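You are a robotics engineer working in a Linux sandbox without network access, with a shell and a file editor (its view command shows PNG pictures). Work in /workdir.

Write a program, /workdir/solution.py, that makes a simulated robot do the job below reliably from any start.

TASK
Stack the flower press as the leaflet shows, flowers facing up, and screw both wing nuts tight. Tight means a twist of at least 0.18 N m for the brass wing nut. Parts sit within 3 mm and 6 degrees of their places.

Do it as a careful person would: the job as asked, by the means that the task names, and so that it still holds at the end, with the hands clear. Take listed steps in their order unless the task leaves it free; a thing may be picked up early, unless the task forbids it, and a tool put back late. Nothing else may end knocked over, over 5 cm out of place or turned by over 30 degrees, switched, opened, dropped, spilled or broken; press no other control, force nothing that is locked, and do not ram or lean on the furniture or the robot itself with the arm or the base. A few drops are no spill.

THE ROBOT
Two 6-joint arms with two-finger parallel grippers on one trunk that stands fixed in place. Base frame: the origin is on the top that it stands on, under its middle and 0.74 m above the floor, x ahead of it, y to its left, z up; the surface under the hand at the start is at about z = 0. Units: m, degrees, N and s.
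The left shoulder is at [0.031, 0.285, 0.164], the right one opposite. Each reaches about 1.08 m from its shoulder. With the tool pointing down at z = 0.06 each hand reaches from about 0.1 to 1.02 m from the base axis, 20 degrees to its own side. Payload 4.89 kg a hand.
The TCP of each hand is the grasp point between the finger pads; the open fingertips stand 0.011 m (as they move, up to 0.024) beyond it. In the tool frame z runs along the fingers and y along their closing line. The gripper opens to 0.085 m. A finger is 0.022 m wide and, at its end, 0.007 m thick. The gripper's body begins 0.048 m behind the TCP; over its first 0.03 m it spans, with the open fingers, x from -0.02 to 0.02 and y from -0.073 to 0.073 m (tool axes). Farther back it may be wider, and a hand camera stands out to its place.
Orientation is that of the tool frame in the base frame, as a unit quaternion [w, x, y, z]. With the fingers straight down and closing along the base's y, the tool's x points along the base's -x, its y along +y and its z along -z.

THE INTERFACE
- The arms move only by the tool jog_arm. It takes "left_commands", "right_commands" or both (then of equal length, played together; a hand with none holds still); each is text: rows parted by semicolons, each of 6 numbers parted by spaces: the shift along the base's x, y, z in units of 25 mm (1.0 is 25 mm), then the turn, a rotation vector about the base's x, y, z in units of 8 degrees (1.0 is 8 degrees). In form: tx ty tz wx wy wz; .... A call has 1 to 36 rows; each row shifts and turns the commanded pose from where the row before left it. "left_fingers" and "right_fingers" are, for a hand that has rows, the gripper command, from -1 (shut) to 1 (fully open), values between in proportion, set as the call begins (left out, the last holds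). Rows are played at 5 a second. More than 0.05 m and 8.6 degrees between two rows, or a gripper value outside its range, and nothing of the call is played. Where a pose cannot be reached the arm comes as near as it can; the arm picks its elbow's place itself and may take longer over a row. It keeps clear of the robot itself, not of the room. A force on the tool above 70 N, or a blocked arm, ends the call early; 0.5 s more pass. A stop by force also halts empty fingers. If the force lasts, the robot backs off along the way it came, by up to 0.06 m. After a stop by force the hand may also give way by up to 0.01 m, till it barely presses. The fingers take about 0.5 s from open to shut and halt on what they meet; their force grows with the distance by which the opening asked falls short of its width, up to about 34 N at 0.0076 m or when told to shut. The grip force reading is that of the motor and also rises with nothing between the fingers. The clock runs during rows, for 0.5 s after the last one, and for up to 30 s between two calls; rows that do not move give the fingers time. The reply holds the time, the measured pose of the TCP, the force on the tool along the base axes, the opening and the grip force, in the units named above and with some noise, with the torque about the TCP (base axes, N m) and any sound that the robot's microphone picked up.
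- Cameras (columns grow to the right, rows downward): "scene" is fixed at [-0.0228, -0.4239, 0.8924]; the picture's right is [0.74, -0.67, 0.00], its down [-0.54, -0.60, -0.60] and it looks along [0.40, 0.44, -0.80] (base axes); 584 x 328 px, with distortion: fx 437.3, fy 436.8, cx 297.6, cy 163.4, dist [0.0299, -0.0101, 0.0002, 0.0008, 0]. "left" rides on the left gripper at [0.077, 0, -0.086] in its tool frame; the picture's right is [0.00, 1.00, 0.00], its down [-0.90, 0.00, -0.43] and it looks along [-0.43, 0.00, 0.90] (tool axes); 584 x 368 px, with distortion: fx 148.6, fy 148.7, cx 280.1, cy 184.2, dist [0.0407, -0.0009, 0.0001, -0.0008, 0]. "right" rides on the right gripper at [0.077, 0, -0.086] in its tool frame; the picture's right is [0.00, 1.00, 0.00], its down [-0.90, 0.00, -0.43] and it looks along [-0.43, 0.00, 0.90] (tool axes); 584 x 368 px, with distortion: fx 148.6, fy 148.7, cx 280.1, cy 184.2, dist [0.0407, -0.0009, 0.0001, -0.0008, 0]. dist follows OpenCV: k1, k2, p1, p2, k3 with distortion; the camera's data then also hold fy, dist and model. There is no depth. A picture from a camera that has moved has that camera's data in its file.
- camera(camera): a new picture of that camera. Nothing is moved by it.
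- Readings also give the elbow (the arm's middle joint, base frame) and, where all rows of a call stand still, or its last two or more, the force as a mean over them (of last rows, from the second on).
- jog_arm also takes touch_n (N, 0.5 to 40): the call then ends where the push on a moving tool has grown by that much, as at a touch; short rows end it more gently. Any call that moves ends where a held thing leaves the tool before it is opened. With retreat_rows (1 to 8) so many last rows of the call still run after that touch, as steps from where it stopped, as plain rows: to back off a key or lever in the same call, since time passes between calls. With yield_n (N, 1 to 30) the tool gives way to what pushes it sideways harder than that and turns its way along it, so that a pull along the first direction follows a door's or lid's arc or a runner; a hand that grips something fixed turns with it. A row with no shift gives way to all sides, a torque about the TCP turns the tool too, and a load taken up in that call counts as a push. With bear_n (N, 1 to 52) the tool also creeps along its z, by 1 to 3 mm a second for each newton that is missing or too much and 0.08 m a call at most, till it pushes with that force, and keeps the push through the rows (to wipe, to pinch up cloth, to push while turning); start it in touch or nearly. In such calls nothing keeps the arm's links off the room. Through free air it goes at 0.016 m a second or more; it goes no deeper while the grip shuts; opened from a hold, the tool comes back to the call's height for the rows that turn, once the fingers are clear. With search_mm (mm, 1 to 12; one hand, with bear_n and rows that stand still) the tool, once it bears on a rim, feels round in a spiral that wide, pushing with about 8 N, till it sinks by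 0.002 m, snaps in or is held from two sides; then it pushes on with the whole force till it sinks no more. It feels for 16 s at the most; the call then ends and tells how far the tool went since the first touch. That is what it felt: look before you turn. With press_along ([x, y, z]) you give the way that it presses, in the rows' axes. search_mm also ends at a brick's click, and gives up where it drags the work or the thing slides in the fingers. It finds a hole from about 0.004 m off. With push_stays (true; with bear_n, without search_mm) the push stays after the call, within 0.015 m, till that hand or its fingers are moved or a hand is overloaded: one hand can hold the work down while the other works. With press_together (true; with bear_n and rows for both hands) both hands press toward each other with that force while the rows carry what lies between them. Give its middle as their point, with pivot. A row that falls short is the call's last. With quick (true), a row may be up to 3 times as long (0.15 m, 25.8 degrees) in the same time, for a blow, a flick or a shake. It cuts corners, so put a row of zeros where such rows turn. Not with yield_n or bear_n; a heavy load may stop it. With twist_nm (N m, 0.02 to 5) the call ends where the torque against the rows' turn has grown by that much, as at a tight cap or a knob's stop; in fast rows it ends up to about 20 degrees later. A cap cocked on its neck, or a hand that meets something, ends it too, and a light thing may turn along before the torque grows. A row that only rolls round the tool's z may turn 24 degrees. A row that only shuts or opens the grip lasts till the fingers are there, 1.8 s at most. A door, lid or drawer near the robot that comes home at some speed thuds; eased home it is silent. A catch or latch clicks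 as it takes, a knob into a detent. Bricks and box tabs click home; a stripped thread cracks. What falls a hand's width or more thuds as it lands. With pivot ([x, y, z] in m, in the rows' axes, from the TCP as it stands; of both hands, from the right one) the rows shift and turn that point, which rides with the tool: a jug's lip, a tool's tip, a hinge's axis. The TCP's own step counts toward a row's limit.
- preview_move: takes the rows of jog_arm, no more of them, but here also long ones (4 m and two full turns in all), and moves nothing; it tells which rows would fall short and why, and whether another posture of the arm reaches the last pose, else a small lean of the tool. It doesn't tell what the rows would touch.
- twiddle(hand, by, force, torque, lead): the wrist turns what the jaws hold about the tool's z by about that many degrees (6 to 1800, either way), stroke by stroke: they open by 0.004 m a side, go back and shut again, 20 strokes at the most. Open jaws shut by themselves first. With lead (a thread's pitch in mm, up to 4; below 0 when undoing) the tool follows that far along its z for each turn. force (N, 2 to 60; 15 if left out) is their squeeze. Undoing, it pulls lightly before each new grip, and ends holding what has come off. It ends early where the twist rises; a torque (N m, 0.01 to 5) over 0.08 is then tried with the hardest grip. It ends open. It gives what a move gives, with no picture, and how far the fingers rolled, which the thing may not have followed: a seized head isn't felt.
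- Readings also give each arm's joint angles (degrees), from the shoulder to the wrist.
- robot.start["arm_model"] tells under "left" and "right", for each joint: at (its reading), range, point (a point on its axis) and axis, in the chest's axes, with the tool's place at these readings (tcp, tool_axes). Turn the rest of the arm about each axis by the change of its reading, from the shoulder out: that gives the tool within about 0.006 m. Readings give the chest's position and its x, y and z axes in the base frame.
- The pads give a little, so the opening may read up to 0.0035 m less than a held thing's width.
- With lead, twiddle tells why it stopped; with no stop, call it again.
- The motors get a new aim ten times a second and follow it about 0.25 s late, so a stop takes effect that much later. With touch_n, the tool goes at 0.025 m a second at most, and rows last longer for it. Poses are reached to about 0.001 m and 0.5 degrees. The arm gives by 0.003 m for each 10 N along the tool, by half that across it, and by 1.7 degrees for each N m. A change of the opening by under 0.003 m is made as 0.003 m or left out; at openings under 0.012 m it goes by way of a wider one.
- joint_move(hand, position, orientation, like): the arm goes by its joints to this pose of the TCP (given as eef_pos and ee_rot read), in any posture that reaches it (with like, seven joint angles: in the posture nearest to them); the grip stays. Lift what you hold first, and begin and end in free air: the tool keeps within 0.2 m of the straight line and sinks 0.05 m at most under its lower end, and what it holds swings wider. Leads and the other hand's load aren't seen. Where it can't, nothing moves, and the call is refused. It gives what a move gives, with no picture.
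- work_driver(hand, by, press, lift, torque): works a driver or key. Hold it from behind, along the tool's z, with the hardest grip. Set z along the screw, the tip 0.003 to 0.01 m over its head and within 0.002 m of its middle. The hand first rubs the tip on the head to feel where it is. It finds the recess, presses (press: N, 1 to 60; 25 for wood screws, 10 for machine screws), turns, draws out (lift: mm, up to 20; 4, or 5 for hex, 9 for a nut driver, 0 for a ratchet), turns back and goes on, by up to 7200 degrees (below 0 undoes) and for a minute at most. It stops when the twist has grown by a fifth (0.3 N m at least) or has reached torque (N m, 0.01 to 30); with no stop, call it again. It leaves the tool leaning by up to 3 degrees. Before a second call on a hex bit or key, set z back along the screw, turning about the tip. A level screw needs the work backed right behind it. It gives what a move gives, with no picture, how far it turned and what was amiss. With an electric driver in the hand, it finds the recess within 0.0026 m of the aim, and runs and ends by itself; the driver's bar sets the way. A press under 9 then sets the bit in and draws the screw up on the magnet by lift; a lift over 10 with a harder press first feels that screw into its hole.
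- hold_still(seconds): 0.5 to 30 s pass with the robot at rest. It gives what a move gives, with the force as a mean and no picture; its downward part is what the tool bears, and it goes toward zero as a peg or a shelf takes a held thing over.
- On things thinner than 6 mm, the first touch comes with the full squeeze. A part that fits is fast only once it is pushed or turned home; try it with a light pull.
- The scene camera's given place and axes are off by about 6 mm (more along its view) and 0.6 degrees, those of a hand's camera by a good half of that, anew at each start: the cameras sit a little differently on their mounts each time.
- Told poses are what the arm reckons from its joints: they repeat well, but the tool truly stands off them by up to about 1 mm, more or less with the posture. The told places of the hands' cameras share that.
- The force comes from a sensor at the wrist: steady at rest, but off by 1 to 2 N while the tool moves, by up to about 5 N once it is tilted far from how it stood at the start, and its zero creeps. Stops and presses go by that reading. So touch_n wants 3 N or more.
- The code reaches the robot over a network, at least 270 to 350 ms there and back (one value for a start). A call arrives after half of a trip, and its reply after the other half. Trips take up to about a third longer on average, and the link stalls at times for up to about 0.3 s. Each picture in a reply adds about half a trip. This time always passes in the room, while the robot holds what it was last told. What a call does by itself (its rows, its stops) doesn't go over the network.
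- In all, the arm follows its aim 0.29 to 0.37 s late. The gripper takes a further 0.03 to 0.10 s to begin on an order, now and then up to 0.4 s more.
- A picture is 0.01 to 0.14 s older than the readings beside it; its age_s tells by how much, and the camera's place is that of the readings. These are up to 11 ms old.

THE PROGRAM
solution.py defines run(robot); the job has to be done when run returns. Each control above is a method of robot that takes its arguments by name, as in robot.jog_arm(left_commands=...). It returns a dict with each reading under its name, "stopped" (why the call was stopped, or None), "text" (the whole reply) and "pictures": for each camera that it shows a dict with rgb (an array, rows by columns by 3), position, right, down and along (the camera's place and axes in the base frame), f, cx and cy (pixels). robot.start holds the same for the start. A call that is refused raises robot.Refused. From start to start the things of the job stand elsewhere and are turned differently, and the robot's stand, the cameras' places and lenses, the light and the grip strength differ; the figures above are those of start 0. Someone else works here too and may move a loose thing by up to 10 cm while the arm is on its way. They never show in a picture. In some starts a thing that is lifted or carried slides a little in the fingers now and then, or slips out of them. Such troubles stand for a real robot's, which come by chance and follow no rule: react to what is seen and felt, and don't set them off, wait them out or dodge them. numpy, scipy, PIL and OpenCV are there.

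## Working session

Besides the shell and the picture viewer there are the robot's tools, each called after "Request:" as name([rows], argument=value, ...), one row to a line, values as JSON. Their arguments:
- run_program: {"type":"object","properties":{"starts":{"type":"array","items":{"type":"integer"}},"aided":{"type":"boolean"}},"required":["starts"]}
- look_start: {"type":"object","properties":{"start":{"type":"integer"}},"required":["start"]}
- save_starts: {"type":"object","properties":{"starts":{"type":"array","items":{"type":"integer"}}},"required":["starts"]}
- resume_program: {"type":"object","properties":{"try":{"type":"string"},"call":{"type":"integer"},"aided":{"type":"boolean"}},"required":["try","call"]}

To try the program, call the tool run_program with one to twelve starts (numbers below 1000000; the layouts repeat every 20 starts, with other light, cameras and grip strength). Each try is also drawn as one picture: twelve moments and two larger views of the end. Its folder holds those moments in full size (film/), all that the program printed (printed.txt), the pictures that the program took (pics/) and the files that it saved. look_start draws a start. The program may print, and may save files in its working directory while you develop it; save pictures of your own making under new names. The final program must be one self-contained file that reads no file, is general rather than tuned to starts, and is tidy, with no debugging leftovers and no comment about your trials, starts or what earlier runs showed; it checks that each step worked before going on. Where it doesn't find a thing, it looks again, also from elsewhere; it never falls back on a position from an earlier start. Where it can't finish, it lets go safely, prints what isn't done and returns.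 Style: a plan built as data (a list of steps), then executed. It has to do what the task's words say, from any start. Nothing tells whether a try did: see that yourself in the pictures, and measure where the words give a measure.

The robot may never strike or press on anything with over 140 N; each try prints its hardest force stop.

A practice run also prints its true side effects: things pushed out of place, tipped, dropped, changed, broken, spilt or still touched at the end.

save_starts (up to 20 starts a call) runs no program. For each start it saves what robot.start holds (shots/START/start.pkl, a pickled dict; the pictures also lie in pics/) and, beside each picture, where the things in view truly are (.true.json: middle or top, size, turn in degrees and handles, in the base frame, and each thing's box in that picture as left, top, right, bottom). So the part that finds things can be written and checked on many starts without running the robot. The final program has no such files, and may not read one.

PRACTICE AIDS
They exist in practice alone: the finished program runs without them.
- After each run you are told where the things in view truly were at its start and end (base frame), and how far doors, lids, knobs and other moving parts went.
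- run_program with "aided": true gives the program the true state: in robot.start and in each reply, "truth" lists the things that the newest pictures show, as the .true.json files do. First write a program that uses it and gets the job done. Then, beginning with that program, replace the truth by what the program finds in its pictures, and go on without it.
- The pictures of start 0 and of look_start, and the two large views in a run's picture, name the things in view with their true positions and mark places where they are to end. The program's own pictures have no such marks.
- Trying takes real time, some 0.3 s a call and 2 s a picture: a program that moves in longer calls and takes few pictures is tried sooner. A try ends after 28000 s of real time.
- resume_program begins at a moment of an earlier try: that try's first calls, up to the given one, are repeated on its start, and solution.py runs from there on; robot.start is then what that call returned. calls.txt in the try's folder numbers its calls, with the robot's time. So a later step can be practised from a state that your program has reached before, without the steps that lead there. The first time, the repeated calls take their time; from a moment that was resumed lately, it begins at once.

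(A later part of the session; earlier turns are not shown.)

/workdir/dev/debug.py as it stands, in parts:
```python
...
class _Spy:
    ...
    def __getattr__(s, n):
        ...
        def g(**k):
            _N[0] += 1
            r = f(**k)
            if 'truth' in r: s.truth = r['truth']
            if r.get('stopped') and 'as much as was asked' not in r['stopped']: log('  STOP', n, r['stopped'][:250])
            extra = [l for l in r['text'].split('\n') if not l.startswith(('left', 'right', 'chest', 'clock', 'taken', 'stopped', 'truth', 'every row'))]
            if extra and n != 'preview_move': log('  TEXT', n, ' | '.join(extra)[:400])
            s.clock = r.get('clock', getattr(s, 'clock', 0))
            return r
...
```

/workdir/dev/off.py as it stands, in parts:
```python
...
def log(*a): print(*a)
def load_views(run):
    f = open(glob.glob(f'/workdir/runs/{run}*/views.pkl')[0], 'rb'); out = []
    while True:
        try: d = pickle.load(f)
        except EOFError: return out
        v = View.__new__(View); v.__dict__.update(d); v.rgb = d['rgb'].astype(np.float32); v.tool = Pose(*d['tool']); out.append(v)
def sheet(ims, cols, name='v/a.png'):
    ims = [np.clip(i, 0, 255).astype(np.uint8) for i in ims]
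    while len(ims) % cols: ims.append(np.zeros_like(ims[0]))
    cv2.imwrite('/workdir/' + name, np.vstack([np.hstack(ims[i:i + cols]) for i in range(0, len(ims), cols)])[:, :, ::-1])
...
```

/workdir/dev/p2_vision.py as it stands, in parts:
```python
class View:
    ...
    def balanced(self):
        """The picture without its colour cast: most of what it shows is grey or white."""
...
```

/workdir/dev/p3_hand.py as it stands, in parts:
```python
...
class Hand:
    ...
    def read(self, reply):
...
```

```bash
cd /workdir && sed -i "s/'truth', 'every row'))/'truth', 'every row', 'stops so far'))/" dev/debug.py && python3 - <<'E'
import glob,re,collections
st=collections.defaultdict(list)
for d in sorted(glob.glob('runs/013_*')):
    for l in open(d+'/dev_log.txt'):
        m=re.search(r'TRIAL bank (\d+) press ([\d.]+) askew (\d+) .* w ([\d.]+) ([\d.]+)',l)
        if m: st[int(m[1]),float(m[2])].append((d[-2:],int(m[3]),float(m[4]),float(m[5])))
for k in sorted(st):
    v=st[k]; print(k,'ok %d/%d'%(sum(x[3]>30 for x in v),len(v)),'fails',[(x[0],x[1],x[2],x[3]) for x in v if x[3]<=30],'maxaskew',max(x[1] for x in v))
E
for s in 20 27 36; do echo == $s; grep -E " nut c| brass|TROUBLE|leaflet" runs/013_start$s/dev_log.txt | head -14 | cut -c1-220; done; grep -h "TEXT" runs/013_*/dev_log.txt | grep -v "stops so far" | cut -c1-200 | head
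```

```text
(0, 0.3) ok 6/7 fails [('20', 2, 0.0, 0.0)] maxaskew 2
(4, 0.3) ok 10/10 fails [] maxaskew 17
(4, 1.8) ok 11/11 fails [] maxaskew 17
(8, 0.3) ok 11/13 fails [('27', 7, 21.9, 21.9), ('36', 11, 22.0, 22.0)] maxaskew 15
(8, 1.8) ok 10/11 fails [('34', 13, 22.0, 22.0)] maxaskew 15
(12, 0.3) ok 8/13 fails [('20', 7, 22.4, 22.4), ('27', 7, 21.6, 21.6), ('29', 9, 21.1, 21.1), ('34', 8, 0.0, 0.0), ('36', 6, 21.3, 21.3)] maxaskew 9
(12, 1.8) ok 10/12 fails [('34', 8, 21.7, 21.7), ('39', 9, 14.5, 14.5)] maxaskew 10
(16, 0.3) ok 2/10 fails [('29', 7, 15.2, 15.2), ('29', 3, 0.0, 0.0), ('32', 5, 0.0, 0.0), ('32', 6, 14.1, 14.1), ('34', 5, 0.0, 0.0), ('34', 4, 0.0, 0.0), ('36', 16, 14.5, 14.5), ('39', 5, 15.1, 15.1)] maxaskew 16
(16, 1.8) ok 5/9 fails [('29', 4, 13.9, 13.9), ('29', 3, 11.9, 11.9), ('32', 5, 14.3, 14.3), ('39', 7, 14.8, 14.8)] maxaskew 7
== 20
#35 STEP measure the bolts and the leaflet 62.3
#48 leaflet [0.0300 -0.0000 0.0000] -1.899 0.9204
#57 brass ([0.2940 -0.2370 0.0360] [0.2920 -0.1420 0.0360] [0.2920 0.2220 0.0360] [0.2920 0.3170 0.0360] [0.3160 -0.2080 0.0360] [0.3160 0.2500 0.0360] [0.4140 0.1980 0.0180] [0.4440 0.1180 0.0180] [0.5120 -0.1440 0.0463
#66 nut c [293.4 315.1  26.7] axis head -91 tilt 74.0 roll 66.9 span 137 low 11.4 0.4378 (((0.412 0.2 0.019) -132 90) ((0.446 0.119 0.019) 101 90))
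#75 brass ([0.2930 -0.2360 0.0360] [0.2920 -0.1420 0.0360] [0.2920 0.2220 0.0360] [0.2920 0.3170 0.0360] [0.3160 -0.2080 0.0360] [0.3160 0.2500 0.0360] [0.4140 0.1980 0.0180] [0.4460 0.1180 0.0180] [0.5120 -0.1440 0.0461
#84 nut c [293.2 315.   27.2] axis head -91 tilt 74.5 roll 67.5 span 137 low 11.8 0.4302 (((0.412 0.2 0.019) -132 90) ((0.446 0.119 0.019) 101 90))
#93 nut c [293.  216.9  28.7] axis head -84 tilt 79.3 roll 71.1 span 153 low 13.1 0.3879 (((0.412 0.2 0.019) -132 90) ((0.446 0.119 0.019) 101 90))
#102 nut c [ 294.3 -137.7   27.5] axis head 83 tilt 68.2 roll 62.9 span -135 low 12.2 0.5811 (((0.412 0.2 0.019) -132 90) ((0.446 0.119 0.019) 101 90))
#111 nut c [ 293.9 -235.5   28.6] axis head 75 tilt 69.9 roll 65.5 span -142 low 13.2 0.439 (((0.412 0.2 0.019) -132 90) ((0.446 0.119 0.019) 101 90))
#120 nut c [317.3 254.8  29.3] axis head 92 tilt 82.9 roll 75.0 span -151 low 13.1 0.3902 (((0.412 0.2 0.019) -132 90) ((0.446 0.119 0.019) 101 90))
#129 nut c [ 318.2 -205.2   29.4] axis head 87 tilt 80.6 roll 72.9 span -151 low 13.6 0.4484 (((0.412 0.2 0.019) -132 90) ((0.446 0.119 0.019) 101 90))
#138 nut c [411.6 200.1  19.6] axis head 138 tilt 92.6 roll 2.5 span -132 low 12.2 0.8137 (((0.412 0.2 0.019) -132 90) ((0.446 0.119 0.019) 101 90))
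#166 brass ([0.2940 -0.2360 0.0360] [0.2920 -0.1420 0.0360] [0.2920 0.2220 0.0360] [0.2920 0.3180 0.0360] [0.3160 -0.2080 0.0360] [0.3180 0.2500 0.0360] [0.4040 0.2860 0.0180] [0.4440 0.1180 0.0180] [0.5120 -0.1440 0.046
#175 nut c [293.2 315.   27. ] axis head -92 tilt 72.9 roll 66.1 span 134 low 11.7 0.4354 (((0.405 0.286 0.017) -100 120) ((0.446 0.121 0.018) 101 90))
== 27
#35 STEP measure the bolts and the leaflet 64.1
#48 leaflet [0.0260 0.0000 0.0000] -4.116 0.8568
#57 brass ([0.2940 -0.1880 0.0360] [0.2940 -0.0940 0.0360] [0.2940 0.2700 0.0360] [0.2940 0.3660 0.0360] [0.3180 -0.1600 0.0360] [0.3180 0.2980 0.0360] [0.3660 -0.1060 0.0180] [0.4320 0.0840 0.0180] [0.5060 -0.0650 0.053
#66 nut c [294.  364.6  27.8] axis head -92 tilt 74.5 roll 67.4 span 137 low 12.4 0.4474 (((0.43 0.082 0.019) -38 90) ((0.369 -0.107 0.019) 43 90))
#75 brass ([0.2920 -0.1880 0.0360] [0.2940 -0.0940 0.0360] [0.2940 0.2700 0.0360] [0.2940 0.3660 0.0360] [0.3160 -0.1600 0.0360] [0.3180 0.2980 0.0360] [0.3660 -0.1060 0.0180] [0.4320 0.0840 0.0180] [0.5060 -0.0660 0.052
#84 nut c [293.9 364.6  27.4] axis head -92 tilt 74.2 roll 67.3 span 136 low 12.0 0.4437 (((0.43 0.082 0.019) -38 90) ((0.369 -0.107 0.019) 43 90))
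#93 nut c [291.9 265.9  29.7] axis head -102 tilt 83.9 roll 74.8 span 145 low 13.3 0.3889 (((0.43 0.082 0.019) -38 90) ((0.369 -0.107 0.019) 43 90))
#102 nut c [317.1 294.6  30.1] axis head -100 tilt 84.8 roll 75.3 span 150 low 13.6 0.395 (((0.43 0.082 0.019) -38 90) ((0.369 -0.107 0.019) 43 90))
#111 nut c [294.  -94.7  27.2] axis head -88 tilt 74.4 roll 67.3 span 140 low 11.8 0.5843 (((0.43 0.082 0.019) -38 90) ((0.369 -0.107 0.019) 43 90))
#120 nut c [ 294.3 -193.1   28.2] axis head -76 tilt 76.9 roll 69.9 span 155 low 12.8 0.448 (((0.43 0.082 0.019) -38 90) ((0.369 -0.107 0.019) 43 90))
#129 nut c [ 317.4 -155.6   27.9] axis head 95 tilt 99.7 roll 71.8 span 153 low 9.8 0.4492 (((0.43 0.082 0.019) -38 90) ((0.369 -0.107 0.019) 43 90))
#138 nut c [ 368.8 -107.6   19.9] axis head -47 tilt 90.4 roll -1.0 span 43 low 12.5 0.7964 (((0.43 0.082 0.019) -38 90) ((0.369 -0.107 0.019) 43 90))
#163 nut c [ 367.3 -107.2   19. ] axis head -40 tilt 91.3 roll 18.7 span 49 low 11.6 0.8039 (((0.428 0.084 0.018) -38 90) ((0.367 -0.106 0.018) 48 90))
#185 nut c [ 365.3 -109.6   19. ] axis head -55 tilt 92.5 roll 15.8 span 35 low 11.5 0.8131 (((0.428 0.084 0.018) -38 90) ((0.365 -0.109 0.018) 35 90))
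== 36
#44 STEP measure the bolts and the leaflet 80.1
#57 leaflet [0.0220 0.0000 0.0000] -0.9649 0.9751
#66 brass ([0.1680 -0.0820 0.0070] [0.2940 -0.1880 0.0360] [0.2920 -0.0920 0.0360] [0.2930 0.2720 0.0360] [0.2920 0.3660 0.0360] [0.3170 -0.1600 0.0360] [0.3160 0.2990 0.0360] [0.3740 0.1480 0.0400] [0.4140 -0.1080 0.018
#75 nut c [219.7 -78.6  24.6] axis head 90 tilt 67.4 roll -35.6 span 17 low 13.0 0.333 (((0.438 0.293 0.019) 78 90) ((0.415 -0.109 0.019) -179 90))
#84 brass ([0.2920 -0.1880 0.0360] [0.2930 -0.0930 0.0360] [0.2920 0.2720 0.0360] [0.2920 0.3660 0.0360] [0.3160 -0.1600 0.0360] [0.3160 0.3000 0.0360] [0.3760 0.0160 0.0400] [0.3750 0.0740 0.0400] [0.4140 -0.1080 0.0180
#93 nut c [293.5 365.1  27.7] axis head -96 tilt 75.0 roll 67.1 span 135 low 12.4 0.4317 (((0.438 0.293 0.019) 78 90) ((0.415 -0.109 0.019) -179 90))
#102 nut c [294.  275.1  28.9] axis head 79 tilt 71.1 roll 65.1 span -143 low 13.5 0.3809 (((0.438 0.293 0.019) 78 90) ((0.415 -0.109 0.019) -179 90))
#111 nut c [294.4 -93.9  27.4] axis head -88 tilt 72.3 roll 65.6 span 138 low 12.1 0.6039 (((0.438 0.293 0.019) 78 90) ((0.415 -0.109 0.019) -179 90))
#120 nut c [438.8 292.6  19.1] axis head -12 tilt 96.0 roll -0.1 span 78 low 11.9 0.8155 (((0.438 0.293 0.019) 78 90) ((0.415 -0.109 0.019) -179 90))
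#129 nut c [438.9 292.3  19.5] axis head -12 tilt 94.6 roll -0.5 span 79 low 12.2 0.8203 (((0.438 0.293 0.019) 78 90) ((0.415 -0.109 0.019) -179 90))
#138 nut c [439.  292.4  19.1] axis head -12 tilt 95.2 roll 0.0 span 78 low 11.8 0.822 (((0.438 0.293 0.019) 78 90) ((0.415 -0.109 0.019) -179 90))
#160 nut c [440.2 294.2  18.2] axis head -10 tilt 93.4 roll -18.7 span -102 low 10.6 0.8223 (((0.44 0.294 0.018) 78 90) ((0.413 -0.109 0.018) -179 90))
#185 nut c [440.3 294.4  18.3] axis head -10 tilt 95.3 roll 18.2 span 78 low 10.6 0.8187 (((0.44 0.295 0.018) 78 90) ((0.413 -0.109 0.018) -179 90))
#205 nut c [441.1 292.6  18.8] axis head -30 tilt 88.2 roll -18.2 span -119 low 11.1 0.8067 (((0.441 0.293 0.018) 61 90) ((0.413 -0.109 0.018) -179 90))
#1   TEXT jog_arm head pan, tilt: [-2.3, 60.0]
#2   TEXT jog_arm head pan, tilt: [-2.3, 60.0]
#3   TEXT jog_arm head pan, tilt: [-2.3, 60.0]
#4   TEXT jog_arm head pan, tilt: [-2.3, 60.0]
#5   TEXT jog_arm head pan, tilt: [-2.3, 60.0]
#6   TEXT jog_arm head pan, tilt: [-2.3, 60.0]
#8   TEXT jog_arm head pan, tilt: [-2.3, 60.0]
#9   TEXT jog_arm head pan, tilt: [-2.3, 60.0]
#11   TEXT jog_arm head pan, tilt: [-2.3, 60.0]
#12   TEXT jog_arm head pan, tilt: [-2.3, 60.0]
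```

```bash
cd /workdir
sed -i "s/'stops so far'))/'stops so far', 'head pan'))/" dev/debug.py
for d in runs/013_*; do echo == $d; grep -E " mount| bolt \(|leaflet|TROUBLE" $d/dev_log.txt | head -6 | cut -c1-150; grep -A1 "candidate base" $d/dev_log.txt | grep -B1 "False" | cut -c1-120;  done; grep -E "candidate|face" runs/013_start36/dev_log.txt | cut -c1-120 | head -40;  grep -h "STOP" runs/013_start34/dev_log.txt | grep -v "push on" | cut -c1-150; grep -B1 -A3 "passed its limit" runs/013_start34/dev_log.txt | grep TRIAL | cut -c1-150
```

```text
== runs/013_start20
#35 mount [-0.6129 -0.3497 1.80 -1.24 4.78 -4.06] 0.1299
#35 STEP measure the bolts and the leaflet 62.3
#42 bolt ([0.2647 -0.0316 0.0790] [0.2653 -0.0322 0.0790])
#48 bolt ([0.2643 0.1125 0.0790] [0.2651 0.1115 0.0790])
#48 leaflet [0.0300 -0.0000 0.0000] -1.899 0.9204
#13   candidate base P([0.2652 0.0395 0.0223] yaw 89.9 tilt 0.0) 0.7647
#13    face base [0.1666 0.2315] False
== runs/013_start25
#35 mount [3.28 -0.7540 -1.02 -2.61 -8.08 3.76] 0.1288
#35 STEP measure the bolts and the leaflet 66.3
#42 bolt ([0.2645 0.0183 0.0790] [0.2652 0.0180 0.0790])
#48 bolt ([0.2646 0.1628 0.0790] [0.2651 0.1622 0.0790])
#48 leaflet [0.0360 0.0000 0.0000] -1.007 0.918
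#13   candidate base P([0.2656 0.0903 0.0216] yaw 90.4 tilt 0.0) 0.7857
#13    face base [0.1639 0.2487] False
== runs/013_start27
#35 mount [-1.02 -1.47 1.34 5.03 1.04 5.62] 0.1063
#35 STEP measure the bolts and the leaflet 64.1
#42 bolt ([0.2649 0.0181 0.0790] [0.2652 0.0176 0.0790])
#48 bolt ([0.2652 0.1619 0.0790] [0.2655 0.1614 0.0790])
#48 leaflet [0.0260 0.0000 0.0000] -4.116 0.8568
#13   candidate base P([0.2644 0.0931 0.0236] yaw 90.3 tilt 0.0) 0.7571
#13    face base [0.1694 0.2214] False
== runs/013_start29
#35 mount [-4.01 1.44 3.17 7.42 0.1252 2.92] 0.1512
#35 STEP measure the bolts and the leaflet 66
#42 bolt ([0.2648 0.0184 0.0790] [0.2651 0.0178 0.0790])
#48 bolt ([0.2648 0.1626 0.0790] [0.2652 0.1616 0.0790])
#48 leaflet [0.0340 -0.0000 0.0000] -1.006 0.8538
#13   candidate base P([0.2609 0.0914 0.0276] yaw 90.3 tilt 0.0) 0.6892
#13    face base [0.1740 0.2521] False
== runs/013_start32
#35 mount [0.5596 0.4800 3.41 -0.2382 -4.74 -0.3545] 0.1188
#35 STEP measure the bolts and the leaflet 65.3
#42 bolt ([0.3144 -0.0322 0.0790] [0.3149 -0.0327 0.0790])
#48 bolt ([0.3143 0.1118 0.0790] [0.3150 0.1112 0.0790])
#48 leaflet [0.0300 -0.0000 0.0000] -1.024 0.9762
#13   candidate base P([0.3134 0.0381 0.0289] yaw 90.0 tilt 0.0) 0.8556
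#13    face base [0.1907 0.2590] False
== runs/013_start34
#35 mount [-2.14 0.9965 -1.73 -0.9899 -7.54 2.56] 0.09975
#35 STEP measure the bolts and the leaflet 62.6
#42 bolt ([0.2648 0.0187 0.0790] [0.2654 0.0179 0.0790])
#48 bolt ([0.2650 0.1623 0.0790] [0.2656 0.1619 0.0790])
#48 leaflet [0.0240 0.0000 0.0000] -1.085 0.8801
#13   candidate base P([0.2609 0.0886 0.0216] yaw 90.1 tilt 0.0) 0.7286
#13    face base [0.1662 0.2230] False
== runs/013_start36
#44 mount [6.17 3.95 -3.83 9.03 -9.28 3.98] 0.1122
#44 STEP measure the bolts and the leaflet 80.1
#51 bolt ([0.2645 0.0184 0.0790] [0.2653 0.0178 0.0790])
#57 bolt ([0.2647 0.1625 0.0790] [0.2650 0.1620 0.0790])
#57 leaflet [0.0220 0.0000 0.0000] -0.9649 0.9751
#22   candidate base P([0.2675 0.0898 0.0214] yaw 90.6 tilt 0.0) 0.9615
#22    face base [0.1628 0.2427] False
== runs/013_start39
#35 mount [1.16 -2.01 -1.47 -2.18 -3.86 -1.95] 0.1171
#35 STEP measure the bolts and the leaflet 63.7
#42 bolt ([0.2649 0.0180 0.0790] [0.2653 0.0177 0.0790])
#48 bolt ([0.2650 0.1622 0.0790] [0.2651 0.1621 0.0790])
#48 leaflet [0.0360 -0.0000 0.0000] 0.01437 0.918
#13   candidate base P([0.2654 0.0907 0.0258] yaw 90.0 tilt 0.0) 0.7571
#13    face base [0.1671 0.2409] False
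#13   candidate base P([0.3728 0.0891 0.0293] yaw 90.2 tilt 0.0) 1
#13    face base [0.2079 0.3018] True
#13   candidate base P([0.6181 -0.4510 0.0273] yaw 8.1 tilt 0.0) 0.1
#13   candidate base P([0.5295 -0.0062 0.0280] yaw 94.3 tilt 0.0) 0.3065
#22   candidate base P([0.3724 0.0901 0.0280] yaw 90.1 tilt 0.0) 1
#22    face base [0.2063 0.3019] True
#22   candidate base P([0.4787 -0.0029 0.0683] yaw 90.4 tilt 0.0) 0.2105
#22   candidate base P([0.2675 0.0898 0.0214] yaw 90.6 tilt 0.0) 0.9615
#22    face base [0.1628 0.2427] False
#22   candidate yellow pad P([0.2225 -0.1391 0.0260] yaw 90.3 tilt 0.0) 1
#22    face yellow pad [-0.1008 0.4370] True
#22   candidate yellow pad P([0.2662 -0.0399 0.0321] yaw 35.6 tilt 0.0) 0.2222
#22   candidate pink pad P([0.3060 0.3179 0.0255] yaw 90.2 tilt 0.0) 1
#22    face pink pad [0.2903 -0.1446] True
#22   candidate blue pad P([0.3073 -0.1391 0.0258] yaw 90.2 tilt 0.0) 1
#22    face blue pad [-0.1822 -0.1905] True
#22   candidate white pad P([0.4482 0.0538 0.0299] yaw 135.8 tilt 0.0) 0.275
#22   candidate white pad P([0.3157 0.1312 0.0384] yaw 90.0 tilt 0.0) 0.6346
#22    face white pad [-0.0203 -0.0571] False
#22   candidate white pad P([0.2212 0.3175 0.0260] yaw 90.3 tilt 0.0) 1
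#22    face white pad [-0.0600 -0.0290] False
#22   candidate wooden top P([0.3722 0.0901 0.0285] yaw 90.1 tilt 0.0) 1
#22    face wooden top [0.2065 0.3021] True
#22   candidate wooden top P([0.5263 -0.0049 0.0380] yaw 96.8 tilt 0.0) 0.4333
#22   candidate wooden top P([0.2675 0.0899 0.0213] yaw 90.6 tilt 0.0) 0.9615
#22    face wooden top [0.1628 0.2427] False
#196   STOP jog_arm stopped in row 1 (right hand): the force on the tool passed its limit at 70 N (the readings are from after the stop); the commande
#388   STOP jog_arm stopped in row 1 (right hand): the held thing left the tool; the commanded pose is now the measured one
```

```bash
cd /workdir && cat > /tmp/a.py <<'E'
exec(open('/workdir/dev/off.py').read())
V=load_views('013_start36')
ims=[v.rgb for v in V[:6]]
for v in V[:13]:
    b=v.balanced(); k=b.mean((0,1))/v.rgb.mean((0,1)); print(v.call, np.log(k).round(3))
sheet([cv2.resize(i,None,fx=.85,fy=.85) for i in ims],3)
for s in (20,25,27,29,32,34,39):
    V=load_views('013_start%d'%s)
    print(s,' '.join('%.2f,%.2f'%tuple(np.log(v.balanced().mean((0,1))/v.rgb.mean((0,1)))[[0,2]]) for v in V[:22]))
E
python3 /tmp/a.py
```

```text
7 [-0.09  0.    0.04]
10 [-0.09  0.    0.04]
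13 [-0.12  0.    0.09]
16 [-0.12  0.    0.1 ]
19 [-0.11  0.    0.09]
22 [-0.11  0.    0.09]
26 [-0.09  0.    0.04]
29 [-0.11  0.    0.09]
32 [-0.11  0.    0.09]
35 [-0.09  0.    0.04]
38 [-0.09  0.    0.03]
41 [-0.09  0.    0.03]
44 [-0.11  0.    0.09]
20 0.02,0.00 0.01,0.01 0.01,0.01 0.02,-0.03 0.01,0.01 0.01,0.01 0.04,-0.05 0.02,-0.02 0.01,0.01 0.01,0.01 0.01,0.01 0.01,0.01 0.01,0.01 0.01,0.01 0.02,0.00 0.01,0.01 0.01,0.01 0.01,0.01 0.01,0.01 0.01,0.01 0.02,-0.00 0.01,0.01
25 -0.02,0.06 -0.02,0.07 -0.02,0.08 -0.01,0.07 -0.02,0.08 -0.02,0.08 0.00,0.03 -0.01,0.06 -0.02,0.08 -0.02,0.08 -0.02,0.08 -0.02,0.08 -0.02,0.08 -0.02,0.08 -0.02,0.06 -0.02,0.07 -0.02,0.08 -0.02,0.08 -0.02,0.07 -0.02,0.08 -0.02,0.06 -0.02,0.07
27 -0.03,0.02 -0.03,0.03 -0.04,0.03 -0.03,0.01 -0.04,0.03 -0.04,0.04 -0.02,-0.03 -0.02,0.02 -0.04,0.03 -0.04,0.03 -0.04,0.03 -0.04,0.03 -0.04,0.04 -0.04,0.03 -0.03,0.02 -0.03,0.02 -0.04,0.03 -0.04,0.03 -0.04,0.03 -0.05,0.04 -0.03,0.02 -0.03,0.02
29 -0.03,-0.03 -0.03,-0.02 -0.04,-0.01 -0.03,-0.02 -0.04,-0.01 -0.04,-0.01 -0.01,-0.06 -0.03,-0.03 -0.03,-0.01 -0.04,-0.01 -0.04,-0.01 -0.03,-0.01 -0.04,0.00 -0.03,-0.01 -0.03,-0.03 -0.03,-0.02 -0.04,-0.01 -0.04,-0.01 -0.04,-0.01 -0.03,-0.01 -0.03,-0.03 -0.03,-0.02
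32 -0.01,0.01 -0.01,0.02 -0.01,0.02 0.00,0.01 -0.01,0.02 -0.01,0.02 0.02,-0.04 0.00,0.00 -0.01,0.02 -0.01,0.02 -0.01,0.02 -0.01,0.02 -0.01,0.02 -0.01,0.02 -0.01,0.01 -0.01,0.02 -0.01,0.02 -0.01,0.02 -0.01,0.02 -0.01,0.03 -0.01,0.01 -0.01,0.02
34 0.01,0.03 0.01,0.04 0.00,0.04 0.01,0.03 -0.01,0.05 0.00,0.05 0.03,-0.01 0.01,0.03 0.00,0.04 -0.01,0.04 0.00,0.04 0.00,0.04 0.00,0.05 0.00,0.04 0.01,0.03 0.01,0.04 0.00,0.04 0.00,0.04 0.00,0.04 0.00,0.04 0.01,0.03 0.01,0.04
39 0.01,-0.02 0.01,-0.01 0.01,-0.01 0.02,-0.02 0.01,-0.01 0.01,-0.01 0.04,-0.07 0.01,-0.02 0.01,-0.01 0.01,-0.01 0.01,-0.01 0.01,-0.01 0.01,-0.01 0.01,-0.01 0.01,-0.02 0.01,-0.01 0.01,-0.01 0.01,-0.01 0.01,-0.01 0.01,-0.01 0.01,-0.02 0.01,-0.01
```

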